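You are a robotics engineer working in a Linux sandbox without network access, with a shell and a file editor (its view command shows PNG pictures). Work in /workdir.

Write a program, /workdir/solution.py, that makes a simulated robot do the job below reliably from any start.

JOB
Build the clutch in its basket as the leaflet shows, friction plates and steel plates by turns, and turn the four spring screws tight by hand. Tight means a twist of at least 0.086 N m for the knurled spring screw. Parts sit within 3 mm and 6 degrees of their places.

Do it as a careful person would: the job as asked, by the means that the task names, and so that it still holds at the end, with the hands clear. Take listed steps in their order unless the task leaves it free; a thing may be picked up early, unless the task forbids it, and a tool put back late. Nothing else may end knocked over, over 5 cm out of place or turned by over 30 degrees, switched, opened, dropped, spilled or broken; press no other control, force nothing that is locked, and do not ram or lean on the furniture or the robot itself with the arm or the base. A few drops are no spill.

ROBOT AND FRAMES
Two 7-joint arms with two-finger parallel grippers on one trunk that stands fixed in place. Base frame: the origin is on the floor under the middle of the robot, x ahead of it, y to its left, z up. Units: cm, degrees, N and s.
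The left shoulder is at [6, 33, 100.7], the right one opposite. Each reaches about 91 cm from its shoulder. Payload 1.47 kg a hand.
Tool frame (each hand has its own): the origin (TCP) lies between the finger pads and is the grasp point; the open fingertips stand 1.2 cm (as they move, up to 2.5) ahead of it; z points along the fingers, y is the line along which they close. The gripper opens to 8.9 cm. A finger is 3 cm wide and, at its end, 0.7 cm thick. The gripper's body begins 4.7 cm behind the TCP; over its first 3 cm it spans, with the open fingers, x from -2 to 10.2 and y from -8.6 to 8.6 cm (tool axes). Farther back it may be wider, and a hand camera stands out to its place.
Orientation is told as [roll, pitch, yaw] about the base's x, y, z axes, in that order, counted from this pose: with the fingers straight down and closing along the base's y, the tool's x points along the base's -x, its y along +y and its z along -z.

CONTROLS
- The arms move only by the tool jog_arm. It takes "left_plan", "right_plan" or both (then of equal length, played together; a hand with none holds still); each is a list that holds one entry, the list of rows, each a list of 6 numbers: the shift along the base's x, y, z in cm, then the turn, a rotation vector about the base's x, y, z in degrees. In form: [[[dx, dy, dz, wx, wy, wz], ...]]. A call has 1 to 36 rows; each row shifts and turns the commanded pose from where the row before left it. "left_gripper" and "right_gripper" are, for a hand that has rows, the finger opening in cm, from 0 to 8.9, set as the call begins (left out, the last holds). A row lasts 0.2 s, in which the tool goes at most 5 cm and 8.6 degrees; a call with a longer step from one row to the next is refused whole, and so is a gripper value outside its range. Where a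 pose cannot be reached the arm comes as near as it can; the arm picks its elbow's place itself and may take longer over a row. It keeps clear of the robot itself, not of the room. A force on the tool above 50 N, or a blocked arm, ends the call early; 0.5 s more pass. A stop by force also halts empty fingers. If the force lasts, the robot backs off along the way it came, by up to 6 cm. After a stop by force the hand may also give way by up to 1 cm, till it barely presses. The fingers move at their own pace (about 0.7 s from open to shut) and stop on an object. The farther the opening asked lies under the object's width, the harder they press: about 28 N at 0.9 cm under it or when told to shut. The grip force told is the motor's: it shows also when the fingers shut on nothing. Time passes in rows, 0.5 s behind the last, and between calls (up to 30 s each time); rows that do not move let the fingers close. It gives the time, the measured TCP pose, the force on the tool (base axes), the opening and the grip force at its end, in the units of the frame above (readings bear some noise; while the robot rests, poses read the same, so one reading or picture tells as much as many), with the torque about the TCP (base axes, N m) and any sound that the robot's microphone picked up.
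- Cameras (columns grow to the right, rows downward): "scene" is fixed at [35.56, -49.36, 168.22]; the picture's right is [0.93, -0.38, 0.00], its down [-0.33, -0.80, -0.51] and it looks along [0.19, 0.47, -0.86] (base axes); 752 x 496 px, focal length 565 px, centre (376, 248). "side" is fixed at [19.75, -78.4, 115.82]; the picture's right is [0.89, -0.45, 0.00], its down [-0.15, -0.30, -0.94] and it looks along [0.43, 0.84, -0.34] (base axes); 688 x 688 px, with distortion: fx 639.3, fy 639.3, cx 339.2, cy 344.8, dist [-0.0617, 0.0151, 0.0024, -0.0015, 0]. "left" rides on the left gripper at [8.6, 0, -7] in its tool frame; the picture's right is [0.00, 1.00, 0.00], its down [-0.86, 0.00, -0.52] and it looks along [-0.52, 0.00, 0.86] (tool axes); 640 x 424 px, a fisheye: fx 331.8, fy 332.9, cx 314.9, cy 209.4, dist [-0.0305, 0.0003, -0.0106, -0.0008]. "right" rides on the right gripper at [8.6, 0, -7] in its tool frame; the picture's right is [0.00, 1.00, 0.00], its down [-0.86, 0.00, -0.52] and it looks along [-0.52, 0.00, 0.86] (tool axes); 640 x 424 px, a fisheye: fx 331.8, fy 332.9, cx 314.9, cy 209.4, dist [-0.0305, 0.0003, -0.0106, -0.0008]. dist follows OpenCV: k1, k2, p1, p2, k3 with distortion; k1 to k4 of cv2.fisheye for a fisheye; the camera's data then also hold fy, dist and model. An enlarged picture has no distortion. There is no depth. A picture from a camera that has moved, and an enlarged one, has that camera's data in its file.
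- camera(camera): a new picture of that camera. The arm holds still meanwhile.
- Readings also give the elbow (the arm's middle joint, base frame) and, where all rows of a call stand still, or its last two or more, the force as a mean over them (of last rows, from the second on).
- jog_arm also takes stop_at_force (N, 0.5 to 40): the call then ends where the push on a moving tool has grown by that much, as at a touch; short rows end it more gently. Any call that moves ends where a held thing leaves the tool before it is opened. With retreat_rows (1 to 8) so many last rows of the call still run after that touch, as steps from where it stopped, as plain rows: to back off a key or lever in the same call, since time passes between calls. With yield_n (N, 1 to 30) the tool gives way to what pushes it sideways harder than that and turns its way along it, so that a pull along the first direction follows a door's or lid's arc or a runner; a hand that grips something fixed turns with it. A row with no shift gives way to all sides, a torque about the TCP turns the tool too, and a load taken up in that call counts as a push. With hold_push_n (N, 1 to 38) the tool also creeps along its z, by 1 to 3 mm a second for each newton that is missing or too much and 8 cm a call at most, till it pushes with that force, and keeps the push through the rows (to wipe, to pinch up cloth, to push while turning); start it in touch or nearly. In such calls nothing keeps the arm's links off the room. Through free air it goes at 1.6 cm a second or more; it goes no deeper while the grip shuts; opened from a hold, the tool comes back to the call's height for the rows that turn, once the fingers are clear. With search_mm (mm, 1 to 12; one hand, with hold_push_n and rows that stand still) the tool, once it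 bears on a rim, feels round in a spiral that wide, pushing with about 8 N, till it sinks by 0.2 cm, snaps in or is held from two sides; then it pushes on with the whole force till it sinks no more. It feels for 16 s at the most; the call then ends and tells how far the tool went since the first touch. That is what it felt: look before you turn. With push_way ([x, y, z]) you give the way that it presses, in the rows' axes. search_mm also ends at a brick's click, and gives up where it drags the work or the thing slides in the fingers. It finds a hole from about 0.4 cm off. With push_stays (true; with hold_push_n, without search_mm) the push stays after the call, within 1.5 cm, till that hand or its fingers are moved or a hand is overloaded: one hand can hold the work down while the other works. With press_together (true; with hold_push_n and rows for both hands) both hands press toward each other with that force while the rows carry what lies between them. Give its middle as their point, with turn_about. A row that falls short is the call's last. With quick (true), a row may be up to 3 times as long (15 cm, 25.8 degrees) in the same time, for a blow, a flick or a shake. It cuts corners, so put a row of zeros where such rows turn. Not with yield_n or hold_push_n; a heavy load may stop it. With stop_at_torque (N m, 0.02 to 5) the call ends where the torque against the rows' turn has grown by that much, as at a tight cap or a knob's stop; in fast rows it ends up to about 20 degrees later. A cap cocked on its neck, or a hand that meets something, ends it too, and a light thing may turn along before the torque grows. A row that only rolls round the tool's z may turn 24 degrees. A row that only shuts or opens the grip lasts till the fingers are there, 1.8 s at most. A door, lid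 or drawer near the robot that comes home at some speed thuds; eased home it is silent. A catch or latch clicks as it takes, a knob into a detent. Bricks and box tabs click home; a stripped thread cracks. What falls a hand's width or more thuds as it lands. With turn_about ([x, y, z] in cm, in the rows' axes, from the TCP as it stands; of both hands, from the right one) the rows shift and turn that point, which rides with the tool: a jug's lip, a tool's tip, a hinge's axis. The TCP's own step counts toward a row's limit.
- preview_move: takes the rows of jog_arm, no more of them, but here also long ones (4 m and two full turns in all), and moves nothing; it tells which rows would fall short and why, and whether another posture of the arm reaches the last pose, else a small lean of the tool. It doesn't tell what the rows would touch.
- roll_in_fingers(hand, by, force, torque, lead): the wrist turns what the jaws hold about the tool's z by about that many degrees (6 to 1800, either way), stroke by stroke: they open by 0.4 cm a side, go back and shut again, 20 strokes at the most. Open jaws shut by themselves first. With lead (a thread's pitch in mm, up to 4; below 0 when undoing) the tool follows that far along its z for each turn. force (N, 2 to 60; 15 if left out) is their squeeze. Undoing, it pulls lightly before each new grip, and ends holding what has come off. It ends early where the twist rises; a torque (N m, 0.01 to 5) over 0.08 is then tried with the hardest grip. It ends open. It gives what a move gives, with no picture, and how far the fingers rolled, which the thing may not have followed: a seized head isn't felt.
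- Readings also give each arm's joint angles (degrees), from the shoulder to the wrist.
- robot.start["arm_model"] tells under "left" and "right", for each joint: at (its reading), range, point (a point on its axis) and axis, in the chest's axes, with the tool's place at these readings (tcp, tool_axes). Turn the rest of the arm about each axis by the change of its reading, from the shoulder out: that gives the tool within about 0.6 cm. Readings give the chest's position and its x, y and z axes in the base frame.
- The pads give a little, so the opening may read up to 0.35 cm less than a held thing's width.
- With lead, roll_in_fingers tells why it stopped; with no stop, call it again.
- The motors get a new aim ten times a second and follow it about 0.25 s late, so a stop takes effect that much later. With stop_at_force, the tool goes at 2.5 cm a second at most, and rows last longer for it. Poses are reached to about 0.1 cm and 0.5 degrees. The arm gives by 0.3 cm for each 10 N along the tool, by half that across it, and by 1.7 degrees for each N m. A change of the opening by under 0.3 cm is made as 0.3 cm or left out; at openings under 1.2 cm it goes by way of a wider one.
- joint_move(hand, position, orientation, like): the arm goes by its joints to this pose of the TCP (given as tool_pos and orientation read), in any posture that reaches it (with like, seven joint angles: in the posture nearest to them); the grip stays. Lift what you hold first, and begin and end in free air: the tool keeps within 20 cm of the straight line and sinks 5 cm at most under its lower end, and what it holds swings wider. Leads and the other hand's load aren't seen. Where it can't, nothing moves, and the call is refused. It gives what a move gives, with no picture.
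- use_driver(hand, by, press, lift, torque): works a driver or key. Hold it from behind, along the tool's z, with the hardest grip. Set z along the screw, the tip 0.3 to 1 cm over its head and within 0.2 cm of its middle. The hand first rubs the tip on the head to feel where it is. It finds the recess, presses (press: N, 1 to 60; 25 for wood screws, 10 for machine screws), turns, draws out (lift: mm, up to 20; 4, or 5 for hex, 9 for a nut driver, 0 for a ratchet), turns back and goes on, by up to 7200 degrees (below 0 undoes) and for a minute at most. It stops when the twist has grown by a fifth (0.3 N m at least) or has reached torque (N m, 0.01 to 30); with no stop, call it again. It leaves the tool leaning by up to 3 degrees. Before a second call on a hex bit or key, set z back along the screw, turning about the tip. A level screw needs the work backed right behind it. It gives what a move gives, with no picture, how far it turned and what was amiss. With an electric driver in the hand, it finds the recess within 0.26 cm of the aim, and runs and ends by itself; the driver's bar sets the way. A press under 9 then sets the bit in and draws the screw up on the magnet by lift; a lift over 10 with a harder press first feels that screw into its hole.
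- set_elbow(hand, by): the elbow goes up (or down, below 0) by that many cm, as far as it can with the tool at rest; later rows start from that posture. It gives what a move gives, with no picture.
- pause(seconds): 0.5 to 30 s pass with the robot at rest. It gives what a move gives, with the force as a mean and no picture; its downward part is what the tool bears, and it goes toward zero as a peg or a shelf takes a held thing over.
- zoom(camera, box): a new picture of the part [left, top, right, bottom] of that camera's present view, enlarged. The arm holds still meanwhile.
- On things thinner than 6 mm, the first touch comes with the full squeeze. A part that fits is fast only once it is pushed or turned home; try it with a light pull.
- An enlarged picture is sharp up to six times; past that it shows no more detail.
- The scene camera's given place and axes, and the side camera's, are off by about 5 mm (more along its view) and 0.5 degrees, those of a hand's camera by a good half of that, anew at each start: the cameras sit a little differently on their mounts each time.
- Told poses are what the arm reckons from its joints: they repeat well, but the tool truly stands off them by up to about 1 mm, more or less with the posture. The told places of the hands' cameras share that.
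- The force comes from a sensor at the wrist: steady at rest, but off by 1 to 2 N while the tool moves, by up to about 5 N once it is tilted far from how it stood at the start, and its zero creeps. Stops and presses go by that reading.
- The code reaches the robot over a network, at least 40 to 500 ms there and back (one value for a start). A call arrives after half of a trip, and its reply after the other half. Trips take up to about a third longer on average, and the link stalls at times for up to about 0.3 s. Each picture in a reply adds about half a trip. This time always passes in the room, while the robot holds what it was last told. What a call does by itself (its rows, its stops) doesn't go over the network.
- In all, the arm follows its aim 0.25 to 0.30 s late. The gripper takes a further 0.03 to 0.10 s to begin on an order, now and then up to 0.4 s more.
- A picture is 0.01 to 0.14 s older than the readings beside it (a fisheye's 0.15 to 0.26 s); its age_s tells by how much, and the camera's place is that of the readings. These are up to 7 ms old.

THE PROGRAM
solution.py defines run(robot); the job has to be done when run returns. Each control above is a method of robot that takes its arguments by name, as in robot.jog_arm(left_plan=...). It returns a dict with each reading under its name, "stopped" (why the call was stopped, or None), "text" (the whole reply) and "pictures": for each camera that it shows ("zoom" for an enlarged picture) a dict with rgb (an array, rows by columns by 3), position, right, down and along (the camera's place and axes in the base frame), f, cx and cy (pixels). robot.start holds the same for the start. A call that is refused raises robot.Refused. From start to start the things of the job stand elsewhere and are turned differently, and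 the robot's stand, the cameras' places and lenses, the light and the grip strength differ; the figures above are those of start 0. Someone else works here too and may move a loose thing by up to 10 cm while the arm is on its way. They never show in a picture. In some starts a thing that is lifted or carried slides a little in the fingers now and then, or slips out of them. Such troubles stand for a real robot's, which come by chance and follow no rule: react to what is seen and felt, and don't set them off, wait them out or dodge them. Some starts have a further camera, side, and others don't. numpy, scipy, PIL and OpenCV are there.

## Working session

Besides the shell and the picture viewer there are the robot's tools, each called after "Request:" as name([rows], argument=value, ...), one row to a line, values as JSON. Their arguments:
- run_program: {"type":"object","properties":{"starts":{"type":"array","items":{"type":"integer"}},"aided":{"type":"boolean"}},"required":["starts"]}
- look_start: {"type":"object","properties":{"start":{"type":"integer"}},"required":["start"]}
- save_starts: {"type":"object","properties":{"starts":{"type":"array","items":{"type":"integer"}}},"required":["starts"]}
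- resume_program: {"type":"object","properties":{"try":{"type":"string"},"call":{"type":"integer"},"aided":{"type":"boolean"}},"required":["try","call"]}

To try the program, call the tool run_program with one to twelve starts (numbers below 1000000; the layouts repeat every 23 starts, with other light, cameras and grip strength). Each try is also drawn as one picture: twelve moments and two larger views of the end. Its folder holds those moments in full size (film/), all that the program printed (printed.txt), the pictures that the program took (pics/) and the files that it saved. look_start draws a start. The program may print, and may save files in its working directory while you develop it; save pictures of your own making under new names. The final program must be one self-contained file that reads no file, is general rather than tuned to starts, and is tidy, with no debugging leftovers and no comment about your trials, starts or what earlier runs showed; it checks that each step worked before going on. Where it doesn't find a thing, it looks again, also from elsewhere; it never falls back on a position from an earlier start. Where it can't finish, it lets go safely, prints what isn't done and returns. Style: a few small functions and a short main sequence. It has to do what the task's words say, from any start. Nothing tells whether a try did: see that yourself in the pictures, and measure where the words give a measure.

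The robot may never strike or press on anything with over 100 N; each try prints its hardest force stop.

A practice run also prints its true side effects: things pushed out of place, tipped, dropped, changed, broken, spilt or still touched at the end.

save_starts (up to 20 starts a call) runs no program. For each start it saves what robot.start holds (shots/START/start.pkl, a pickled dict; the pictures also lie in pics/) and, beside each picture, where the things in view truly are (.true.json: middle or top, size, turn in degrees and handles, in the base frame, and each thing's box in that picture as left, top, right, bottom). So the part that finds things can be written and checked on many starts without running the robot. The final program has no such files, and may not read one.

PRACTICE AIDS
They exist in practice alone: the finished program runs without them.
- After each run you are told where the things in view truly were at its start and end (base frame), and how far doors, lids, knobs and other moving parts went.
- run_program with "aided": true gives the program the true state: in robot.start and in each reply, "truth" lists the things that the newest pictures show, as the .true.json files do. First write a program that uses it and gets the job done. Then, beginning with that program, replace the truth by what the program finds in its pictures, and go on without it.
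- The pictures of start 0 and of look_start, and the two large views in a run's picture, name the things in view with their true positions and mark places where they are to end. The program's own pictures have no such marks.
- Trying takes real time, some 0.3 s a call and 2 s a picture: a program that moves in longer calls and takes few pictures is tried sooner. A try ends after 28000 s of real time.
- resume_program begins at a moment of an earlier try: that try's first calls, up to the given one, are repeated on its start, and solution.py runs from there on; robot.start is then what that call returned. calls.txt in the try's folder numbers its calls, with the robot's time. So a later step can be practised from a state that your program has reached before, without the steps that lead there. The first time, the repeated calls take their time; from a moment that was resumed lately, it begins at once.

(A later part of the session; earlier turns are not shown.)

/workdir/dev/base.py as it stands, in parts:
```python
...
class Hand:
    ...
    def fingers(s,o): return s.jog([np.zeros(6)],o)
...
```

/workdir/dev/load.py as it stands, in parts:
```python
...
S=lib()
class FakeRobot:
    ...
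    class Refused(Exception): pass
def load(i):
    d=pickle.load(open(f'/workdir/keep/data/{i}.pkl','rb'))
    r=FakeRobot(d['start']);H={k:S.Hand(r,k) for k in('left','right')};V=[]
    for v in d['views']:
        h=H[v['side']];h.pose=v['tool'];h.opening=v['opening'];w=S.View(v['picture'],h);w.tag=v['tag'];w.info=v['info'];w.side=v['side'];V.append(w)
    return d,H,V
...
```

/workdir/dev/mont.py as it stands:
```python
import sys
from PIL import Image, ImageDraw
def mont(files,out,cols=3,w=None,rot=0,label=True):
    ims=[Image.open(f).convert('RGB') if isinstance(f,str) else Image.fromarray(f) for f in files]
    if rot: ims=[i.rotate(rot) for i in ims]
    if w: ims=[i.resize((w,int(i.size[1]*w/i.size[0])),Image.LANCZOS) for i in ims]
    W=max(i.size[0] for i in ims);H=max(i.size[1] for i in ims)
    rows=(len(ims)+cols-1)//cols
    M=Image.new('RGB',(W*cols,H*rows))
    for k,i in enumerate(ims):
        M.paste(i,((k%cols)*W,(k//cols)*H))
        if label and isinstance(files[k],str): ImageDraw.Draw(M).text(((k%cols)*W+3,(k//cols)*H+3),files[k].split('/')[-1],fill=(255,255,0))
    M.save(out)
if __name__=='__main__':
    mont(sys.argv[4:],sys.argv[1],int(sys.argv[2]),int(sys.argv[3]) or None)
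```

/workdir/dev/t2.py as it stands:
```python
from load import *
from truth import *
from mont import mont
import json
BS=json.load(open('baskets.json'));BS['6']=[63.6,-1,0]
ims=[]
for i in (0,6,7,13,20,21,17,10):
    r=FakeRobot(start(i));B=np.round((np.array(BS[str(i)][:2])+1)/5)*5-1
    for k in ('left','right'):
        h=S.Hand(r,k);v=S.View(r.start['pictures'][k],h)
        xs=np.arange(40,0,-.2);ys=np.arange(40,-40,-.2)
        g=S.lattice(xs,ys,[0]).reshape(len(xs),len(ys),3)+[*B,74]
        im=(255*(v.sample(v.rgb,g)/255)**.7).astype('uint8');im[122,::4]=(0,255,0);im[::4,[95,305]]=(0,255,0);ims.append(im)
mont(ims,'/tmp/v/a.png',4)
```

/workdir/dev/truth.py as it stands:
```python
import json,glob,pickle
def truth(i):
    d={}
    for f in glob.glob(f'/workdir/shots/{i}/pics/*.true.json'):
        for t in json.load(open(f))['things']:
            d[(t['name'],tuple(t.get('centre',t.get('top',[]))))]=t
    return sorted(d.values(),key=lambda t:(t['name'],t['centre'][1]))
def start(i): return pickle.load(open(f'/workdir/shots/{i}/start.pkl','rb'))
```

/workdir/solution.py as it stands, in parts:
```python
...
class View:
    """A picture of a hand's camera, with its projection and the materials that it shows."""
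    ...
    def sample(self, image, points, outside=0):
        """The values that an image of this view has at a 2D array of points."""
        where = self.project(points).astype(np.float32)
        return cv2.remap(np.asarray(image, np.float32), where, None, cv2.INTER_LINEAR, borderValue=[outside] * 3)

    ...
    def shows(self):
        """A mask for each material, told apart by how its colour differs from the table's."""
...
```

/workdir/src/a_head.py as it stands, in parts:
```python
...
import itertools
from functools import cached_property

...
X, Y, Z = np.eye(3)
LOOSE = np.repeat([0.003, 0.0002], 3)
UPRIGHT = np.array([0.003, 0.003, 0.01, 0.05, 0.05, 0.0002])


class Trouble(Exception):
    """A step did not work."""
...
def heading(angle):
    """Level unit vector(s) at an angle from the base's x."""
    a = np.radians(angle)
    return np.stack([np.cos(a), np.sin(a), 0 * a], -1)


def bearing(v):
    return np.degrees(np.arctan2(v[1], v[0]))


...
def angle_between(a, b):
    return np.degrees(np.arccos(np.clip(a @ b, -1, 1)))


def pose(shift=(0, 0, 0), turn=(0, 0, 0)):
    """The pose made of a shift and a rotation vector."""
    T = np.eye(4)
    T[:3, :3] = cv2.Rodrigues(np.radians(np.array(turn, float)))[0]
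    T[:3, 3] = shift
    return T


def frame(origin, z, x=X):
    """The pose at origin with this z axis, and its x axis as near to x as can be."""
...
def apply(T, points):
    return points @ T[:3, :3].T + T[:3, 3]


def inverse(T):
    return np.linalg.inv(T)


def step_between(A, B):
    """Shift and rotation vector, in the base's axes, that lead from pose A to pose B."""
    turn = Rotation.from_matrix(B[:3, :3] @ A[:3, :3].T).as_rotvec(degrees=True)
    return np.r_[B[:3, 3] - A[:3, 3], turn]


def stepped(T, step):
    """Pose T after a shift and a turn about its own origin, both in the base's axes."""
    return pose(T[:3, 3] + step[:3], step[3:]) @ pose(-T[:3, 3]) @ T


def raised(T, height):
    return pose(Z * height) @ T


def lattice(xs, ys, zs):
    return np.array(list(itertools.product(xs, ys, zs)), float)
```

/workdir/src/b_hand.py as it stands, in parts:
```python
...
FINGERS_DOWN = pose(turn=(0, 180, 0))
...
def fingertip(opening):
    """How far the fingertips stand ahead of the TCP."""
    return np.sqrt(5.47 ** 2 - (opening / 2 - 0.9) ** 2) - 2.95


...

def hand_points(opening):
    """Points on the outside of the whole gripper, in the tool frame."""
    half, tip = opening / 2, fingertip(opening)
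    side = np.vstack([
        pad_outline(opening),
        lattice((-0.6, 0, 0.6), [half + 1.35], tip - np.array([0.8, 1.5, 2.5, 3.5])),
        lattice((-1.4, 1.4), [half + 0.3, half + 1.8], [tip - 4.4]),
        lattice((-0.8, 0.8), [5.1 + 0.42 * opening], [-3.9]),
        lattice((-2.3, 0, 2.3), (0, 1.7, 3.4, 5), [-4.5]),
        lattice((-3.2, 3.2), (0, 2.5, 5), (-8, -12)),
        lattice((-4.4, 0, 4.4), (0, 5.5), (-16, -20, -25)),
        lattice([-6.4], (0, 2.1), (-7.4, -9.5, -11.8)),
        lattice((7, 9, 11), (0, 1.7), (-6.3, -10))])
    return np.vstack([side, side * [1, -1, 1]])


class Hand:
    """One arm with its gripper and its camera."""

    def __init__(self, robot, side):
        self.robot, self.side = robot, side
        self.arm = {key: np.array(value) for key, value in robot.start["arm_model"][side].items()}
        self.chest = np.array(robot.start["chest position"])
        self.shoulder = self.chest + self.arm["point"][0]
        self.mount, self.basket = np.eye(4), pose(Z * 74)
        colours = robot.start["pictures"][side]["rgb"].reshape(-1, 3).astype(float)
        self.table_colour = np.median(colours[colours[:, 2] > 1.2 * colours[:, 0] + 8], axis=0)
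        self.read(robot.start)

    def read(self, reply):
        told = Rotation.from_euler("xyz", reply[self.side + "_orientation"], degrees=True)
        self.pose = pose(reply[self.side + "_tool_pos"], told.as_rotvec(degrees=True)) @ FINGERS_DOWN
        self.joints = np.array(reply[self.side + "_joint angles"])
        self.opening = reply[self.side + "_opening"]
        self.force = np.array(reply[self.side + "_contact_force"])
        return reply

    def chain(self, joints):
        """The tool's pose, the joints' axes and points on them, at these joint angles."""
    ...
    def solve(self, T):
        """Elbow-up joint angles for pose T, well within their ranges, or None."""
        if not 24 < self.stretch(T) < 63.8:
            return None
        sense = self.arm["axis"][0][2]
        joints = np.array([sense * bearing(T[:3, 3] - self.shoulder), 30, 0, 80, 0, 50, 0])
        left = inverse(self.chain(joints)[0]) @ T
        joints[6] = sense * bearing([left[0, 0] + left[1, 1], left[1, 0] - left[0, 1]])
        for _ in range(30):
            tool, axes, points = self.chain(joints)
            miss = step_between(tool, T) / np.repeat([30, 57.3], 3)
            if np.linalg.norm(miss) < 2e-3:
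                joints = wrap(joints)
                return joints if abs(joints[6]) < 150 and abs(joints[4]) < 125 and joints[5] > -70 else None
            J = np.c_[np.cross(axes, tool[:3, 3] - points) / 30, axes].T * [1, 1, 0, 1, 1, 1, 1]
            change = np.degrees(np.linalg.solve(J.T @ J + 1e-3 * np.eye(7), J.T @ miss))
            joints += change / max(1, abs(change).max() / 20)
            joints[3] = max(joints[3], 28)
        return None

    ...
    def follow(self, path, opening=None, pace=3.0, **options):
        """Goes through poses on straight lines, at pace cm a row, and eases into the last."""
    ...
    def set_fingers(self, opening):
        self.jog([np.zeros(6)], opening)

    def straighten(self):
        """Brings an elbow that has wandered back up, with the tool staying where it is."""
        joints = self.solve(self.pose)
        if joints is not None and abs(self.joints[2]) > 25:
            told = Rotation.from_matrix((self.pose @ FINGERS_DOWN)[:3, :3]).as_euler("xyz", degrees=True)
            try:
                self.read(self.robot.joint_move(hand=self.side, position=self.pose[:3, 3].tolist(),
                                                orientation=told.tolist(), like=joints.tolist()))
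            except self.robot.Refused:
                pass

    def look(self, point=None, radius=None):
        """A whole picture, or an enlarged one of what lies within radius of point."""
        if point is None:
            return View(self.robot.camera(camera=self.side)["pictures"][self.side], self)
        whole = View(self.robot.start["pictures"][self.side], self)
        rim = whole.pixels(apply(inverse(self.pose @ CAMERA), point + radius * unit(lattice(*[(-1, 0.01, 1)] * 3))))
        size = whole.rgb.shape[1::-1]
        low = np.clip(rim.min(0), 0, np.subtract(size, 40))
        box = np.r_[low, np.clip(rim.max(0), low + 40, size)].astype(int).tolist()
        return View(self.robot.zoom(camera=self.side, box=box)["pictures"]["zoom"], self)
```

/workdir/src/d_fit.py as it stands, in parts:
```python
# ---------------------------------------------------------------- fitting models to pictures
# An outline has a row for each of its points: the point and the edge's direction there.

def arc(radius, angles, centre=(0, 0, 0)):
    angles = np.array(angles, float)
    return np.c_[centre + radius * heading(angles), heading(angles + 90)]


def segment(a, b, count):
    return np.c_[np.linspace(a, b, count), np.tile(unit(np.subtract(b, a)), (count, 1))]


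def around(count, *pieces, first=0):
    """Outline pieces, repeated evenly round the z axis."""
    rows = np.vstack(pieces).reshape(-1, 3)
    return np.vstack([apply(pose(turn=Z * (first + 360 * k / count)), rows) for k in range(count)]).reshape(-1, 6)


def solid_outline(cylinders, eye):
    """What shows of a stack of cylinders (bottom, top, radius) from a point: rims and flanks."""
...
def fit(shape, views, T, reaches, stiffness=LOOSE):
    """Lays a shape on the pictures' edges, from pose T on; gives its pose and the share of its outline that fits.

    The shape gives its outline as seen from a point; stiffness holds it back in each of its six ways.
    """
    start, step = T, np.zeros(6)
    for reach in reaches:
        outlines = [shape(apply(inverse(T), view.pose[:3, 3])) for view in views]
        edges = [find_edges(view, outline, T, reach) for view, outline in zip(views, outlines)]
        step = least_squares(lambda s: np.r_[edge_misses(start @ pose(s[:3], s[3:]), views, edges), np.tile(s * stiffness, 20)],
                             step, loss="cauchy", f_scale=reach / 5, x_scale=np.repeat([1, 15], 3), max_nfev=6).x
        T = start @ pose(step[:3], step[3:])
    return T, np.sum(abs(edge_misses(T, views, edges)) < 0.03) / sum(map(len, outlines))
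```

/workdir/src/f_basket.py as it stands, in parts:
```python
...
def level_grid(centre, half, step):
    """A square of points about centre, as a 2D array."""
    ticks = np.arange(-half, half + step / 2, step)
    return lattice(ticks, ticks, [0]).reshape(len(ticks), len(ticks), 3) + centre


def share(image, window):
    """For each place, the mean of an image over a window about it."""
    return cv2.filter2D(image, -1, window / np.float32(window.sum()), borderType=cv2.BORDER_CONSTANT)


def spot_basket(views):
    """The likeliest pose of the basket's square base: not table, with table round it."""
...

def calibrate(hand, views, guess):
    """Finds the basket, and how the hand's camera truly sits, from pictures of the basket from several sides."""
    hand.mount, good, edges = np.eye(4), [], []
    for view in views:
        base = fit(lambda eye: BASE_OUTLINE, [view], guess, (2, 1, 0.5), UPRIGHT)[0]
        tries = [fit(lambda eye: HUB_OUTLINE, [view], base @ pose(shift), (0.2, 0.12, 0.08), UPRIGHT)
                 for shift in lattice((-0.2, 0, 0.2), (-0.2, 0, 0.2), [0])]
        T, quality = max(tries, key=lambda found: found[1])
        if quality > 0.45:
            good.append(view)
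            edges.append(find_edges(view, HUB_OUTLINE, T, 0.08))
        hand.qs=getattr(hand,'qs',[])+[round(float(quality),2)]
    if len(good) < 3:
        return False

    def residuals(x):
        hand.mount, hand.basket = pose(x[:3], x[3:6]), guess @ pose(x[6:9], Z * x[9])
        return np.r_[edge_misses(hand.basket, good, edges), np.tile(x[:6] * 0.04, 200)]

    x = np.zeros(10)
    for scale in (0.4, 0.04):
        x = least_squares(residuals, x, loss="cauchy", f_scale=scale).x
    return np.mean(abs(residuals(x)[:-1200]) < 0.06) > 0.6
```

View /tmp/v/a.png

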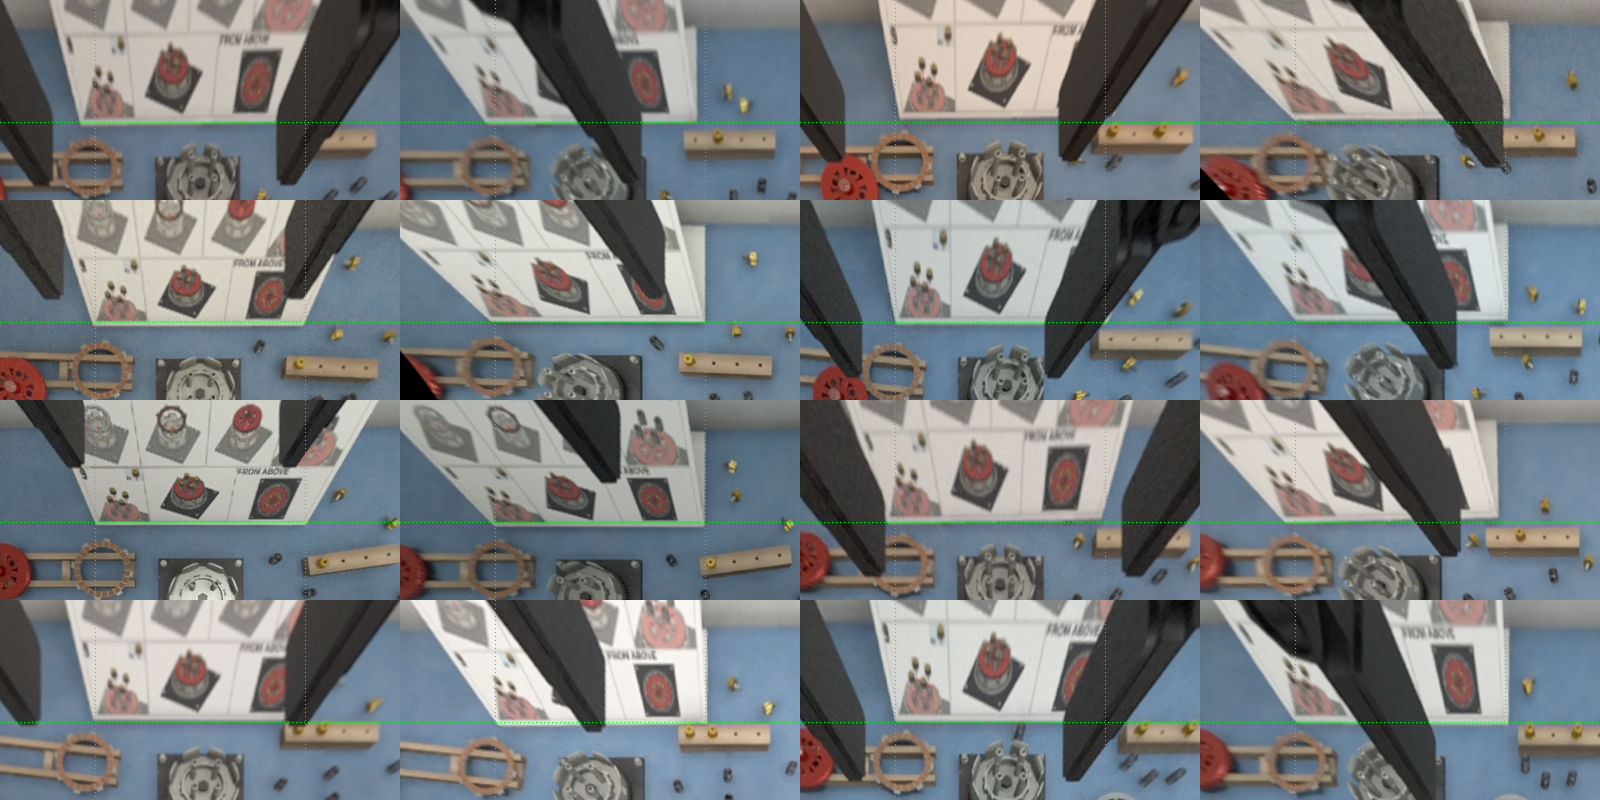

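```bash
cd /workdir; python - <<'E'
import re
p='src/a_head.py';s=open(p).read()
s=s.replace('from functools import cached_property','from collections import namedtuple\nfrom functools import cached_property, lru_cache')
s=s.replace('''LOOSE = np.repeat([0.003, 0.0002], 3)
UPRIGHT = np.array([0.003, 0.003, 0.01, 0.05, 0.05, 0.0002])
''','')
s=s.replace('''def stepped(T, step):
    """Pose T after a shift and a turn about its own origin, both in the base's axes."""
    return pose(T[:3, 3] + step[:3], step[3:]) @ pose(-T[:3, 3]) @ T


''','''def distance(A, B):
    return np.linalg.norm(A[:3, 3] - B[:3, 3])


def tilt(T):
    return angle_between(T[:3, 2], Z)


''')
open(p,'w').write(s)

p='src/b_hand.py';s=open(p).read()
s=s.replace('def hand_points(opening):','@lru_cache\ndef hand_points(opening):')
a=s.index('    def straighten(self):');b=s.index('    def look(self')
s=s[:a]+s[b:]
s=s.replace('def __init__(self, robot, side):\n        self.robot, self.side = robot, side','def __init__(self, robot, side, bench):\n        self.robot, self.side, self.bench = robot, side, bench')
s=s.replace('abs(joints[6]) < 150 and abs(joints[4]) < 125 and joints[5] > -70','abs(joints[6]) < 160 and abs(joints[4]) < 130 and joints[5] > -70')
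open(p,'w').write(s)

p='src/d_fit.py';s=open(p).read()
s=s.replace('''direction there.

''','''direction there.
# A stiffness holds a fit back along and about the fitted thing's own x, y and z.

LOOSE = np.repeat([0.003, 0.0002], 3)
UPRIGHT = np.array([0.003, 0.003, 0.01, 0.05, 0.05, 0.0002])
LYING = np.array([0.03, 0.003, 0.003, 0.0002, 0.01, 0.05])
PINCHED = np.array([0.01, 0.01, 0.01, 0.002, 0.0004, 0.0004])


''',1)
s=s.replace('''    The shape gives its outline as seen from a point; stiffness holds it back in each of its six ways.''','''    The shape gives its outline as seen from a point.''')
open(p,'w').write(s)

p='src/f_basket.py';s=open(p).read()
s=s.replace("        hand.qs=getattr(hand,'qs',[])+[round(float(quality),2)]\n",'')
s=s.replace('''def calibrate(hand''','''def spot_leaflet(views, basket):
    """The middle of the leaflet's foot, in the basket's frame: a strip where the table ends."""
    grid = level_grid(X * 20, 33, 0.3)
    bare = np.max([view.sample(view.shows["table"], apply(basket, grid)) for view in views], axis=0)
    x, y, _ = level_grid(0, 24, 0.3).transpose(2, 0, 1)
    foot = (abs(x - 0.7) < 0.8) & (abs(y) < LEAFLET_HALF)
    score = share(bare, (abs(x) < 1.5) & ~foot) - share(bare, foot)
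    return grid.reshape(-1, 3)[np.argmax(score * (abs(grid - X * 20).max(-1) < 10))]


def calibrate(hand''')
open(p,'w').write(s)
E
cat > src/e_parts.py <<'E'
# ---------------------------------------------------------------- the clutch and its parts
# The basket's frame stands on the table under its middle. A plate's frame lies in its top
# face, a spring's in its middle, a screw's under its flange; z is their axis, upward when built in.

ALL_ROUND = np.arange(0, 360, 20)
POSTS = 2.7 * heading(np.array([45, 135, 315, 225]))
POST_TOP = 7.4
LEAFLET_HALF = 21
BASE_OUTLINE = around(4, segment([8.5, -8, 0.7], [8.5, 8, 0.7], 25))
HUB_OUTLINE = np.vstack([
    around(4, arc(0.316, ALL_ROUND, [2.7, 0, POST_TOP]), arc(0.55, ALL_ROUND, [2.7, 0, POST_TOP]), first=45),
    arc(3.54, np.arange(0, 360, 6), Z * 4.75), arc(1.31, ALL_ROUND, Z * 3.73)])

Grip = namedtuple("Grip", "cost pose width")


def pinches(turns, lean, level, width, aside=0, back=0, cost=0):
    """Grips across a part's axis, all round it, with the tool leaning from that axis.

    The axis passes between the pads at this level, aside of their middle and back from their end.
    """
    tool = pose(Z * level, Y * lean) @ FINGERS_DOWN @ pose([-aside, 0, back - fingertip(width)])
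    return [Grip(cost, pose(turn=Z * turn) @ tool, width) for turn in turns]


def end_pinches(turns, leans, level, width):
    """Grips from a part's top end; a leaning pad is set aside, so that its low corner stays near that level."""
    return [grip for lean in leans for sign in {np.sign(lean), -np.sign(lean)} for grip in pinches(
        turns, sign * lean, level + 0.5 * np.tan(np.radians(lean)), width, -0.65 * sign, cost=lean / 20)]


class Plate:
    """A flat part with a ring of its material to be spotted by."""
    radius, spread, drop = 6.1, 11, 2.2
    hull = around(16, arc(6.1, [0], -Z * 0.8))[:, :3]

    def shape(self, eye):
        return self.outline

    def guesses(self, point, table):
        return [(pose(point, Z * yaw), LOOSE) for yaw in np.arange(0, self.period, 7.5)]

    def lies_in(self, T):
        """Whether pose T, told from a seat, is that seat."""
        return np.hypot(*T[:2, 3]) < 0.3 and abs(T[2, 3]) < 0.25 and tilt(T) < 2.5


class Ring(Plate):
    """A plate that is held from inside, by spreading the fingers."""
    approach, hold, release = -1.0, 0.4, -0.5
    band = 4.45, 5.35

    def grips(self, T, table):
        depth = np.clip(T[2, 3] - table - 0.05, 0.2, 0.6)
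        return [grip for lean in (0, 7, -7, 13, -13) for turns, width in self.holds for grip in pinches(
            turns, lean, -depth - abs(lean) / 100, width, cost=abs(lean) / 7)]


class FrictionPlate(Ring):
    name, material, side, period = "friction plate", "lining", "left", 45
    holds = [(np.arange(0, 360, 5), 6.72)]
    outline = around(
        8, arc(4.33, np.arange(0, 45, 9)), arc(5.45, (12, 19, 26, 33)), segment([6.04, -0.4, 0], [6.04, 0.4, 0], 2),
        segment([5.6, 0.59, 0], [5.9, 0.59, 0], 3), segment([5.6, -0.59, 0], [5.9, -0.59, 0], 3))


class SteelPlate(Ring):
    name, material, side, period = "steel plate", "steel", "right", 30
    holds = [(np.arange(0, 360, 30), 6.56), (np.arange(15, 360, 30), 6.5)]
    outline = around(
        12, arc(5.45, (0, 7.5, 15, 22.5)), arc(4.34, (10, 15, 20)), segment([3.99, -0.15, 0], [3.99, 0.15, 0], 2),
        segment([4.08, 0.3, 0], [4.24, 0.3, 0], 2), segment([4.08, -0.3, 0], [4.24, -0.3, 0], 2))


class PressurePlate(Plate):
    name, material, side, period = "pressure plate", "red", "left", 90
    approach, hold, release = 1.4, -1.0, 0.35
    band = 4.3, 5.35
    outline = around(4, arc(5.44, np.arange(0, 90, 5)), arc(0.6, ALL_ROUND, [2.7, 0, 0.05]),
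                     arc(0.9, (0, 18, 36, 54, 72), Z * 1.3), first=45)

    def grips(self, T, table):
        return end_pinches(range(45, 360, 90), (0, 12), 0.45, 2.2)


class SmallPart:
    """A round part that may stand or lie."""
    radius, spread, drop, period = 1.7, 22, 0.6, 10
    approach, hold, release = 1.2, -1.0, 0.8
    side, band = "right", (0, 0.9)
    hull = lattice((-1, 1), (-1, 1), (-1.5, 1.1))
    turns = np.arange(0, 360, 10)

    def shape(self, eye):
        return solid_outline(self.cylinders, eye)

    def lying(self, point, course):
        """The pose in which it lies on the table at this point; its x is up."""
        return frame(point + Z * self.lying_height, heading(course) - Z * self.lying_slope, Z)


class Spring(SmallPart):
    name, material = "spring", "dark"
    cylinders = [(-1.05, 1.05, 0.88), (1.04, 1.05, 0.68)]
    lying_height, lying_slope = 0.88, 0

    def guesses(self, point, table):
        ground = np.r_[point[:2], table]
        return ([(pose(ground + Z * height), UPRIGHT) for height in (1.1, point[2] - table)]
                + [(self.lying(ground, course), LYING) for course in range(-90, 90, 20)])

    def grips(self, T, table):
        return (end_pinches(self.turns, (0, 12, 22), 0.25, 1.75)
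                + [grip for sign in (1, -1) for grip in pinches(self.turns, 90 * sign, 0.2, 1.75, -1.5 * sign, 0.55, 1)])

    def lies_in(self, T):
        return np.hypot(*T[:2, 3]) < 0.4 and abs(T[2, 3]) < 0.4 and tilt(T) < 12


class Screw(SmallPart):
    name, material = "screw", "gold"
    cylinders = [(-1.5, 0, 0.27), (0, 0.175, 0.975), (0.175, 1.15, 0.85), (1.14, 1.15, 0.31)]
    lying_height, lying_slope = 0.97, 0.14
    tip = -Z * 1.55

    def guesses(self, point, table):
        ground = np.r_[point[:2], table]
        return ([(pose(point - Z * down), UPRIGHT) for down in (0.3, 0.7, 1.1)]
                + [(frame(ground + Z * 1.15, -Z), UPRIGHT)]
                + [(self.lying(ground - 0.5 * heading(course), course), LYING) for course in range(0, 360, 15)])

    def grips(self, T, table):
        """By the head, clear of the flange; the costlier grips, also by the shank or end to end, only serve to move it."""
        grips = end_pinches(self.turns, (0, 12, 22), 0.35, 1.68)
        for sign in (1, -1):
            grips += pinches(self.turns, 90 * sign, 0.42, 1.68, -1.5 * sign, 0.45, 1)
            for lean in (98, 115, 130):
                level = 0.35 + 0.53 * np.tan(np.radians(lean - 90))
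                grips += pinches(self.turns, lean * sign, level, 1.68, -1.5 * sign, 0.7, lean / 40)
            for lean in (130, 145):
                grips += pinches(self.turns, lean * sign, -0.7, 0.56, -0.9 * sign, cost=5)
            for lean in (0, 15, 30, 42):
                across = pose(-Z * 0.2, Y * 90) @ pose(turn=Z * 90 * sign)
                grips += [Grip(4 + lean / 20, across @ grip.pose, 2.7) for side in (1, -1)
                          for grip in pinches([0], side * lean, -0.3, 2.7, -0.8 * side)]
        return grips

    def lies_in(self, T):
        tip = apply(T, self.tip) - self.tip
        return np.hypot(*tip[:2]) < 0.35 and tip[2] < 0.3 and tilt(T) < 25


FRICTION, STEEL, PRESSURE, SPRING, SCREW = FrictionPlate(), SteelPlate(), PressurePlate(), Spring(), Screw()


E
cat > src/g_motion.py <<'E'
# ---------------------------------------------------------------- moving about the bench

CLUTTER = 3.6
HOVER = 4.5


class Bench:
    """What stands fixed on the table, in the basket's frame: the basket with its parts, the leaflet, the wall."""

    def __init__(self):
        self.leaflet, self.hands, self.pillars = X * 14, [], np.array([[0, 0, 5.8, 4.8]])
        self.add(5.8 * heading(np.arange(0, 360, 12)), 0.45, 5.45)
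        self.add(POSTS, 0.55, POST_TOP)
        self.add(lattice((-7.3, 7.3), (-7.3, 7.3), [0]), 0.8, 1.4)

    def add(self, places, radius, top):
        self.pillars = np.vstack([self.pillars, [[x, y, radius, top] for x, y, _ in places]])

    def floor(self, points, margin):
        """How high things reach under these points, or within their margins."""
        x, y, radius, top = self.pillars.T[:, :, None]
        pillars = (top * (np.hypot(points[:, 0] - x, points[:, 1] - y) < radius + margin)).max(0)
        base = 0.8 * (abs(points[:, :2]).max(1) < 8.5 + margin)
        behind, beside, _ = (points - self.leaflet).T
        leaflet = np.clip(1.4 * (behind + margin + 0.5), 0, 28) * (abs(beside) < LEAFLET_HALF + margin + 0.3)
        return np.max([pillars, base, leaflet, 99 * (behind + margin > 18.5)], axis=0)


def gap(hand, T, opening, clutter=0, load=np.zeros((0, 3))):
    """How much room there is under the gripper and its load with the tool at T."""
    points = hand_points(round(opening, 1))
    margin = np.r_[0.1 + 0.045 * (points[:, 2].max() - points[:, 2]), np.full(len(load), 0.8)]
    points = apply(inverse(hand.basket) @ T, np.vstack([points, load]))
    if np.min(points[:, 2] - margin) < clutter:
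        return np.min(points[:, 2] - margin) - clutter
    return np.min(points[:, 2] - margin - np.maximum(hand.bench.floor(points, margin), clutter))


def strain(hand, T, opening, clutter=0):
    """How awkward pose T is for the arm; infinite where it is out of reach or would touch something."""
    stretch = hand.stretch(T)
    joints = hand.solve(T) if stretch < 64 and gap(hand, T, opening, clutter) >= 0 else None
    if joints is None or hand.chain(joints)[2][5][2] < hand.basket[2, 3] + 13:
        return np.inf
    return (joints[6] / 150) ** 2 + (joints[4] / 120) ** 2 + max(0, stretch - 58) / 5


def swing(hand, T, opening=None, load=np.zeros((0, 3))):
    """Takes the tool to pose T joint by joint, in an arc as high as it needs."""
    goal = hand.solve(T)
    if goal is None:
        raise Trouble("a pose is out of reach")
    shares = np.linspace(0, 1, int(max(abs(goal - hand.joints).max() / 6.5, distance(hand.pose, T) / 3.8)) + 3)[1:-1]
    paths = [[hand.chain(hand.joints + (goal - hand.joints) * s - np.eye(7)[1] * lift * min(1, 4 * s, 4 - 4 * s))[0]
              for s in shares] for lift in (0, 3, 7, 12, 20)]
    widest = max(hand.opening, opening or 0)
    path = max(paths, key=lambda path: min(0.5, *(gap(hand, each, widest, CLUTTER, load) for each in path)))
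    if not hand.follow(path + [T], opening, pace=4.8):
        raise Trouble("the arm was stopped on its way")
    if abs(hand.joints[2]) > 20:
        hand.read(hand.robot.set_elbow(hand=hand.side, by=15))
    if abs(step_between(hand.pose, T) / np.repeat([0.3, 1], 3)).max() > 1:
        hand.follow([T])


def park(hand):
    outward = heading(25 * np.sign(hand.shoulder[1]))
    T = frame(hand.shoulder + 40 * outward, -Z, outward)
    if distance(hand.pose, T) > 3:
        swing(hand, T)


def travel(hand, T, opening=None, load=np.zeros((0, 3))):
    """Gets the other arm out of the way, then goes to pose T."""
    for other in hand.bench.hands:
        if other is not hand:
            park(other)
    swing(hand, T, opening, load)


def look_from(hand, point, away, out, across=0, twist=0):
    """Points the open hand at a point from this far away, leaning out and across about so; tells whether it could."""
    about = pose(point, Z * bearing(point - hand.shoulder))
    for more_twist, more_out in itertools.product((0, 35, -35), (0, 10, -10, 20, -20, 30, -35)):
        lean = pose(turn=(across, -out - more_out, 0)) @ pose(turn=Z * (twist + more_twist))
        T = about @ lean @ frame(Z * away, -Z)
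        if strain(hand, T, 8.9, CLUTTER + 1) < np.inf:
            travel(hand, T, 8.9)
            return True
    return False


def lower(hand, T, force=5):
    """Goes to pose T, slowly at the end, and stops at a touch; gives how far it is still off."""
    path = [raised(T, height) for height in np.r_[np.arange(hand.pose[2, 3] - T[2, 3] - 0.5, 1.5, -0.5), np.arange(1.4, -0.1, -0.2)]]
    hand.follow([each for each in path if each[2, 3] < hand.pose[2, 3]] or [T], stop_at_force=force)
    return distance(hand.pose, T)


def rise(hand, height=HOVER):
    return hand.follow([raised(hand.pose, 1), raised(hand.pose, height)], pace=0.8)


E
cat > src/h_search.py <<'E'
# ---------------------------------------------------------------- finding the parts

Found = namedtuple("Found", "hand pose views")


def spot_scores(part, views, grid):
    """For each point of a level grid, how well the part's material fills its band there, and ends there."""
    inner, outer = part.band
    out = np.hypot(*level_grid(0, outer + 1.4, grid[1, 0, 0] - grid[0, 0, 0]).T[:2])
    seen = np.mean([view.sample(view.shows[part.material], grid) for view in views], axis=0) ** 2
    return share(seen, (out >= inner) & (out <= outer)) - share(seen, abs(out - outer - 1) < 0.3)


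def candidates(part, view):
    """The places in an overview where such a part seems to lie loose, the likeliest first."""
    hand = view.hand
    grid = level_grid(apply(hand.basket, Z * 1.4), 66, 0.25)
    score = spot_scores(part, [view], grid)
    points = apply(inverse(hand.basket), grid)
    behind, beside, _ = (points - hand.bench.leaflet).transpose(2, 0, 1)
    loose = (abs(points).max(-1) > 8.5) & ((behind < 0) | (abs(beside) > LEAFLET_HALF)) & (behind < 19)
    table = share(view.sample(view.shows["table"], grid), abs(np.hypot(*level_grid(0, 9, 0.25).T[:2])) < 8)
    peaks = (score == ndimage.maximum_filter(score, 9)) & (score > 0.25) & loose & (table > 0.15)
    return grid[peaks][np.argsort(-score[peaks])]


def inspect(hand, part, point, overviews=()):
    """Looks closely from two sides for the part near a point; gives what it found, or None."""
    views = [hand.look(point, part.radius + 2.5) for across in (part.spread, -part.spread)
             if look_from(hand, point, 11, 24, across)]
    if not views:
        return None
    grids = np.array([level_grid(point + Z * height, part.radius + 3.5, 0.12) for height in np.arange(-1, 2.6, 0.25)])
    scores = np.array([spot_scores(part, views, grid) for grid in grids])
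    scores *= np.hypot(*(grids - point).T[:2]).T < 2.2
    if scores.max() < 0.2:
        return None
    guesses = part.guesses(grids.reshape(-1, 3)[scores.argmax()], hand.basket[2, 3])
    T, quality = max((fit(part.shape, views, T, (0.4, 0.3, 0.2, 0.12, 0.08), stiffness) for T, stiffness in guesses),
                     key=lambda found: found[1])
    return Found(hand, T, views + list(overviews)) if quality > 0.45 else None


def overviews(part):
    """The hands and the places, in the basket's frame, to look from: first on the side where such parts belong."""
    for side, sign in sorted([("left", 1), ("right", -1)], key=lambda each: each[0] != part.side):
        for x, y in ((10, 24), (24, 32), (-2, 4), (4, 42)):
            yield side, np.array([x, sign * y, 0])


def search(bench, part):
    """Looks over the table, from one place after another, till it finds such a part."""
    for side, place in overviews(part):
        hand = next(hand for hand in bench.hands if hand.side == side)
        if not look_from(hand, apply(hand.basket, place), 30, 28):
            continue
        view = hand.look()
        for point in candidates(part, view)[:4]:
            found = inspect(hand, part, point, [view])
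            if found:
                return found
    raise Trouble(f"no {part.name} is to be seen")


E
cat > src/i_handle.py <<'E'
# ---------------------------------------------------------------- picking and placing

def crowding(found, T, opening):
    """How much of the gripper at pose T is low and was not seen against the bare table."""
    points = apply(T, hand_points(round(opening, 1)) * [1.2, 1.05, 1])
    height = points[:, 2] - found.hand.basket[2, 3]
    low, height = points[height < CLUTTER], height[height < CLUTTER]
    if not len(low):
        return 0
    low[:, 2] += np.maximum(0, 1.4 - height)
    free = [view.sample(view.shows["table"], low[None])[0] + view.sample(view.shows["wood"], low[None])[0] * (height > 2.2)
            for view in found.views]
    return np.sum(1 - np.max(free, axis=0)) / 4


def both_strains(hand, T, opening):
    first = strain(hand, T, opening)
    return first if first == np.inf else max(first, strain(hand, raised(T, HOVER), opening))


def letting_go(hand, part, grip, goals):
    """The easiest pose in which a part in this grip can be let go at one of its goals, with its cost; or None."""
    options = []
    for cost, goal in goals:
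        T = hand.basket @ goal @ grip.pose
        if hand.stretch(T) < 64:
            opening = grip.width + part.release
            drop = next((drop for drop in np.arange(0, part.drop, 0.1) if gap(hand, raised(T, drop), opening) >= 0), None)
            if drop is not None:
                options.append((cost + drop + both_strains(hand, raised(T, drop), opening), raised(goal, drop)))
    best = min(options, key=lambda option: option[0], default=(np.inf, None))
    return best if best[0] < np.inf else None


def plan(hand, part, found, goals):
    """The best grip on a found part with which this hand can bring it to one of the goals, and that goal; or None."""
    options = []
    for grip in part.grips(found.pose, found.hand.basket[2, 3]):
        T, opening = found.pose @ grip.pose, grip.width + part.approach
        if T[2, 2] < -0.55 and hand.stretch(T) < 64 and gap(hand, T, opening) >= -0.1:
            options.append((grip.cost + crowding(found, T, opening), grip))
    best = np.inf, None
    for cost, grip in sorted(options, key=lambda option: option[0]):
        if cost > min(best[0], 12):
            break
        cost += both_strains(hand, raised(found.pose @ grip.pose, 0.1), grip.width + part.approach)
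        end = letting_go(hand, part, grip, goals) if cost < best[0] else None
        if end and cost + end[0] < best[0]:
            best = cost + end[0], (grip, end[1])
    return best[1]


def free_goals(hand, part, found):
    """Places on the bare table, in easy reach, to lay a part on; a small one points its top away from the arm."""
    grid = level_grid(found.pose[:3, 3] * [1, 1, 0] + Z * (hand.basket[2, 3] + 0.7), 36, 0.4)
    bare = np.max([view.sample(view.shows["table"], grid) for view in found.views], axis=0) > 0.5
    room = 0.4 * ndimage.distance_transform_edt(ndimage.binary_closing(bare))
    out = np.hypot(*(grid - hand.shoulder).T[:2]).T
    far = np.hypot(*(grid - found.pose[:3, 3]).T[:2]).T
    score = np.minimum(room - part.radius, 3.5) - np.maximum(abs(out - 54) - 9, 0) / 3 - far / 40
    goals = []
    for _ in range(3):
        place = grid.reshape(-1, 3)[score.argmax()] - Z * 0.7
        if room.flat[score.argmax()] > part.radius + 1:
            course = bearing(place - hand.shoulder)
            goals += [(abs(turn) / 120 - score.max(), inverse(hand.basket) @ part.lying(place, course + turn))
                      for turn in range(-180, 180, 30)]
        score[np.hypot(*(grid - place).T[:2]).T < 8] = -99
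    return [(cost - min(goal[0] for goal in goals), T) for cost, T in goals]


def refit(hand, part, T, stiffness):
    """Looks again at a part that should be at pose T, and gives its pose."""
    view = hand.look(T[:3, 3], part.radius + 1.2)
    tries = [fit(part.shape, [view], T, reaches, stiffness) for reaches in ((0.15, 0.1, 0.08), (0.5, 0.3, 0.2, 0.12, 0.08))]
    T, quality = max(tries, key=lambda found: found[1])
    if quality < 0.35:
        raise Trouble(f"the {part.name} is not where it was")
    return T


def pick(hand, part, T, grip):
    """Takes up a part that was seen at pose T; gives its pose in the tool frame."""
    travel(hand, raised(T @ grip.pose, HOVER), grip.width + part.approach)
    T = refit(hand, part, T, np.maximum(PINCHED, np.repeat([0, 0.02], 3) * [0, 0, 0, 1, 1, 0]))
    if lower(hand, T @ grip.pose) > 0.3:
        raise Trouble(f"the fingers met something on their way to the {part.name}")
    hand.set_fingers(grip.width + part.hold)
    if part.hold < 0 and abs(hand.opening - grip.width) > 0.3:
        raise Trouble(f"the grip on the {part.name} is {hand.opening} cm wide")
    held = inverse(hand.pose) @ T
    if not rise(hand):
        raise Trouble(f"the {part.name} did not come up")
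    T = refit(hand, part, hand.pose @ held, PINCHED)
    return inverse(hand.pose) @ T


def place(hand, part, held, goal, width):
    """Brings a held part to a goal in the basket's frame, and lets it go there."""
    goal = hand.basket @ goal
    travel(hand, raised(goal @ inverse(held), HOVER), load=apply(held, part.hull))
    T = refit(hand, part, hand.pose @ held, PINCHED)
    end = goal @ inverse(T) @ hand.pose
    hand.follow([raised(end, HOVER - 1)], pace=0.5)
    short = lower(hand, end, 4)
    hand.set_fingers(width + part.release)
    rise(hand)


def move(part, found, goals):
    """Takes a part to one of its goals or, where no grip allows that, to a handier place; gives where it went."""
    hands = sorted(found.hand.bench.hands, key=lambda hand: hand is not found.hand)
    for hand, direct in [(hand, direct) for direct in (True, False) for hand in hands]:
        way = plan(hand, part, found, goals if direct else free_goals(hand, part, found))
        if way:
            grip, goal = way
            place(hand, part, pick(hand, part, found.pose, grip), goal, grip.width)
            return hand, goal
    raise Trouble(f"the {part.name} lies where it can't be gripped")


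E
cat > src/j_main.py <<'E'
# ---------------------------------------------------------------- the job

def set_up(robot):
    """Finds the basket and the leaflet, and gauges both hands' cameras on the basket."""
    bench = Bench()
    bench.hands = [Hand(robot, side, bench) for side in ("left", "right")]
    views = [View(robot.start["pictures"][hand.side], hand) for hand in bench.hands]
    guess = spot_basket(views)
    for hand in bench.hands:
        hand.basket = guess
    bench.leaflet = spot_leaflet(views, guess)
    for hand in bench.hands:
        hub = apply(guess, Z * 4)
        out = np.clip(1.6 * (np.hypot(*(hub - hand.shoulder)[:2]) - 60), 0, 30)
        sides = (17, out), (13, out, 0, 110), (13, out, 0, -110), (13, out + 25), (13, out + 5, -30 * np.sign(hand.shoulder[1]))
        if not calibrate(hand, [hand.look(hub, 10) for side in sides if look_from(hand, hub, *side)], guess):
            raise Trouble("the basket is not clear to see")
        guess = hand.basket
    bench.leaflet = spot_leaflet(views, guess)
    return bench


def build_in(bench, part, seat):
    """Brings a part to its seat, which is told in the basket's frame; gives how it was seen there."""
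    goals = [(0, seat @ pose(turn=Z * turn)) for turn in range(0, 360, part.period)]
    found = None
    for _ in range(8):
        try:
            hand, goal = move(part, found or search(bench, part), goals)
            point = goal[:3, 3] if distance(goal, seat) > 5 else seat[:3, 3]
            found = inspect(hand, part, apply(hand.basket, point))
            if found and part.lies_in(inverse(hand.basket @ seat) @ found.pose):
                return found
        except Trouble as trouble:
            print(trouble)
            raise
    raise Trouble(f"a {part.name} is not in its place")


def tighten(hand, seat):
    """Rolls a screw that stands in its post till it is tight."""
    head = hand.basket @ seat
    turns = bearing(seat[:3, 3]) + np.arange(0, 360, 90)
    T = min((head @ grip.pose for grip in pinches(turns, 0, 0.35, 1.7)), key=lambda T: strain(hand, raised(T, 1), 3.6))
    travel(hand, raised(T, HOVER), 3.6)
    lower(hand, T)
    for torque in (0.12, 0.14):
        for _ in range(5):
            reply = hand.read(hand.robot.roll_in_fingers(hand=hand.side, by=1800, force=15, torque=torque, lead=1))
            if "rose to the torque" in reply["text"]:
                break
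    rise(hand)


def run(robot):
    bench = set_up(robot)
    for part, top in ((FRICTION, 3.87), (STEEL, 4.06), (FRICTION, 4.32), (STEEL, 4.51), (FRICTION, 4.77), (PRESSURE, 5.5)):
        build_in(bench, part, pose(Z * top))
    bench.add([0 * Z], 5.8, 5.6)
    bench.add([0 * Z], 1.1, 6.85)
    for post in POSTS:
        build_in(bench, SPRING, pose(post + Z * 6.7))
        bench.add([post], 0.9, 7.85)
    for post in POSTS:
        build_in(bench, SCREW, pose(post + Z * 8.5))
        tighten(bench.hands[0], pose(post + Z * 8.45))
        bench.add([post], 1, 9)
    for hand in bench.hands:
        park(hand)
E
cat > dev/build.sh <<'E'
#!/bin/bash
# build.sh [extra dev files]: concatenates src (+ hooks) into solution.py
cd /workdir; cat src/*.py "$@" > solution.py; python -m py_compile solution.py && wc -l solution.py
E
chmod +x dev/build.sh; sed -i "s/S.Hand(r,k) for/S.Hand(r,k,BENCH) for/; s/^def load(i):/BENCH=S.Bench()\ndef load(i):/" dev/load.py
cd dev; cat > t3.py <<'E'
from load import *
from truth import *
import json,time
BS=json.load(open('baskets.json'));BS['6']=[63.6,-1,0]
for i in range(23):
    r=FakeRobot(start(i));B=np.round((np.array(BS[str(i)][:2])+1)/5)*5-1
    V=[S.View(r.start['pictures'][k],S.Hand(r,k,BENCH)) for k in ('left','right')]
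    print(i,S.spot_leaflet(V,S.pose([*B,74]))[:2],end=' ')
E
python t3.py
```

```text
0 [15.2  2.4] 1 [15.8  0.6] 2 [15.2 -1.2] 3 [14.9  0.6] 4 [15.8  0.3] 5 [15.8  0.6] 6 [16.4 -0.3] 7 [15.8  0.3] 8 [15.8  0.3] 9 [15.5  0.6] 10 [15.5  0.3] 11 [16.7  0.3] 12 [15.5  1.5] 13 [15.8 -0.3] 14 [15.8  0.6] 15 [15.8  0.6] 16 [16.7 -5.4] 17 [15.8  0.6] 18 [16.1 -0.3] 19 [16.7  3.6] 20 [15.2  0.3] 21 [15.8  3.3] 22 [16.4 -1.5] 
```

```bash
cd /workdir; ls -la src dev/build.sh
cd dev; sed -i 's/for i in (0,6,7,13,20,21,17,10):/for i in (16,19,22,2):/; s/S.Hand(r,k)/S.Hand(r,k,BENCH)/' t2.py; python t2.py
```

```text
-rwxr-xr-x 1 agent agent  186 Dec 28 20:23 dev/build.sh

src:
total 64
drwxr-xr-x 2 agent agent 4096 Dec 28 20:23 .
drwxr-xr-x 9 agent agent 4096 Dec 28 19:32 ..
-rw-r--r-- 1 agent agent 2202 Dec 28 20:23 a_head.py
-rw-r--r-- 1 agent agent 6311 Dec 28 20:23 b_hand.py
-rw-r--r-- 1 agent agent 2789 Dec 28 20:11 c_view.py
-rw-r--r-- 1 agent agent 4070 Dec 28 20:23 d_fit.py
-rw-r--r-- 1 agent agent 6845 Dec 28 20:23 e_parts.py
-rw-r--r-- 1 agent agent 2907 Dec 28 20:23 f_basket.py
-rw-r--r-- 1 agent agent 4824 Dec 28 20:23 g_motion.py
-rw-r--r-- 1 agent agent 3175 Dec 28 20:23 h_search.py
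-rw-r--r-- 1 agent agent 6001 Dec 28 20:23 i_handle.py
-rw-r--r-- 1 agent agent 3003 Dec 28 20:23 j_main.py
```

View /tmp/v/a.png

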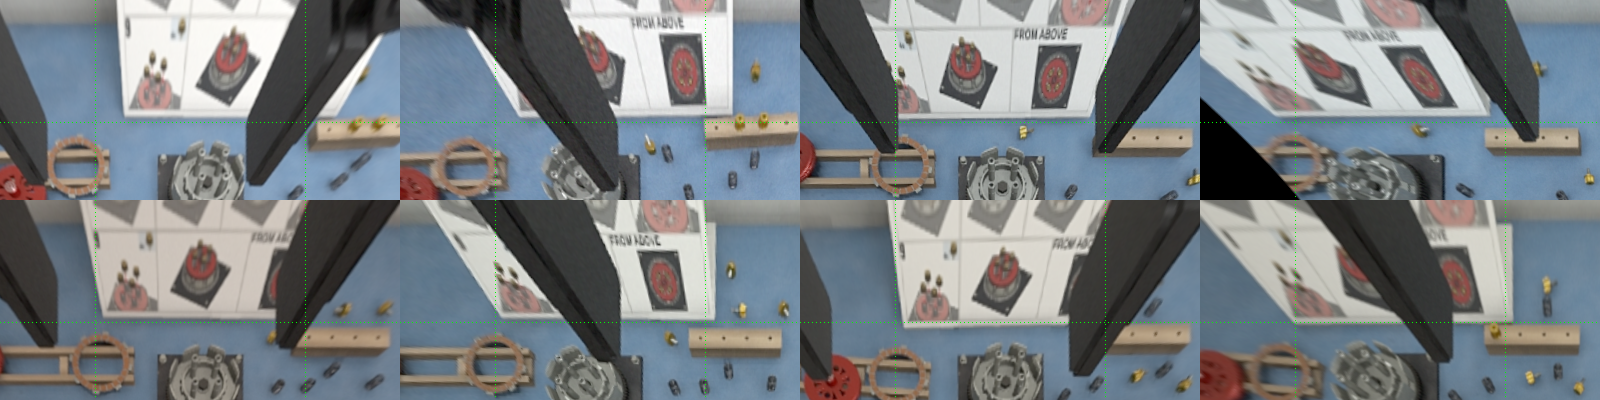

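```bash
cd /workdir; cat > dev/hook.py <<'E'


# ======== dev hook
import pickle as _pk, time as _time, traceback as _tb
np.set_printoptions(precision=2, suppress=True, linewidth=170)
_S = dict(n=0, truth=[], t=0, recs=[], views={})
def _log(*a):
    with open('log.txt', 'a') as f: print('[%d %.0fs]' % (_S['n'], _S['t']), *a, file=f)
class _Robot:
    def __init__(s, r): s.r = r; s.start = r.start; s.Refused = r.Refused
    def __getattr__(s, name):
        def call(**kw):
            _S['n'] += 1
            try: rep = getattr(s.r, name)(**kw)
            except s.r.Refused as e: _log('REFUSED', name, e); raise
            _S['t'] = rep.get('time', _S['t'])
            if rep.get('truth'): _S['truth'] = rep['truth']
            extra = [l[:170] for l in rep['text'].split('\n') if not l.startswith(('left_', 'right_', 'time', 'chest')) and 'joints allow' not in l]
            if name not in ('zoom', 'camera') and (rep['stopped'] or name != 'jog_arm' or extra): _log('  ', name, extra)
            return rep
        return call
def _near(p, word):
    c = [t for t in _S['truth'] if word in t['name'] and ('screw' not in t['name'] or word == 'screw') and 'block' not in t['name'] and 'centre' in t]
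    if not c: return ''
    t = min(c, key=lambda t: np.linalg.norm(np.array(t['centre']) - p))
    return 'err %s true tilt %s' % (p - t['centre'], t.get('tilt'))
_C = {'friction plate': -.15, 'steel plate': -.1, 'pressure plate': .3, 'spring': 0, 'screw': -.2}
def _desc(part, T):
    c = apply(T, Z * _C[part.name]); return '%s tilt %.0f %s' % (c, tilt(T), _near(c, part.name))
_vi = View.__init__
def _view_init(s, picture, hand):
    _vi(s, picture, hand); s.call = _S['n']
    _S['views'][s.call] = dict(side=hand.side, tool=s.tool, opening=s.opening, picture={k: v for k, v in picture.items() if k != 'rgb'})
View.__init__ = _view_init
def _wrap(name, after):
    f = globals()[name]
    def g(*a, **k):
        t0 = _time.process_time(); n0 = _S['n']
        try: r = f(*a, **k)
        except Trouble as e: _log(name, 'TROUBLE', e); _S['recs'].append((name + '!', n0, _S['n'], [x for x in a if isinstance(x, np.ndarray)])); raise
        after(r, _time.process_time() - t0, n0, *a, **k); return r
    globals()[name] = g
_q = []
_wrap('fit', lambda r, dt, n0, *a, **k: _q.append(r[1]))
def _best():
    q = max(_q, default=0); _q.clear(); return 'q%.2f' % q
def _ins(r, dt, n0, hand, part, point, *a, **k):
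    _log('inspect', hand.side[0], part.name, _best(), _desc(part, r.pose) if r else ('NONE at', point), '%.1fs' % dt)
    _S['recs'].append(('inspect', n0, _S['n'], part.name, point, r and r.pose))
_wrap('inspect', _ins)
def _ref(r, dt, n0, hand, part, T, *a, **k):
    _log('  refit', _best(), 'moved', step_between(T, r), _desc(part, r)); _S['recs'].append(('refit', n0, _S['n'], part.name, T, r))
_wrap('refit', _ref)
def _plan(r, dt, n0, hand, part, found, goals):
    _log('plan', hand.side[0], 'none' if not r else 'cost %.1f w%.2f lean %.0f goal %s' % (r[0].cost, r[0].width, angle_between(r[0].pose[:3, 2], -Z), r[1][:3, 3]), '%.1fs' % dt)
_wrap('plan', _plan)
_wrap('lower', lambda r, dt, n0, hand, *a, **k: _log('  lower off %.2f' % r, 'F', hand.force, 'j', hand.joints.round()))
def _cal(r, dt, n0, hand, views, guess):
    _log('calibrate', hand.side, r, len(views), hand.basket[:3, 3], step_between(np.eye(4), hand.mount)); _q.clear(); _S[hand.side] = dict(mount=hand.mount, basket=hand.basket, colour=hand.table_colour); _S['bench'] = hand.bench
_wrap('calibrate', _cal)
def _sw(r, dt, n0, hand, T, *a, **k):
    e = step_between(hand.pose, T)
    if abs(e / np.repeat([.15, .7], 3)).max() > 1: _log('  swing miss', hand.side[0], e, hand.joints.round())
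_wrap('swing', _sw)
_wrap('candidates', lambda r, dt, n0, part, view: _log('candidates', part.name, r[:5, :2].round().tolist()))
_run = run
def run(robot):
    try: _run(_Robot(robot))
    except Exception: _log(_tb.format_exc()); print(_tb.format_exc()[-400:])
    _pk.dump(dict(recs=_S['recs'], views=_S['views'], left=_S.get('left'), right=_S.get('right'), leaflet=_S['bench'].leaflet if 'bench' in _S else None, model={k: v for k, v in robot.start.items() if k != 'pictures'}), open('recs.pkl', 'wb'))
E
dev/build.sh dev/hook.py
```

```text
1000 solution.py
```

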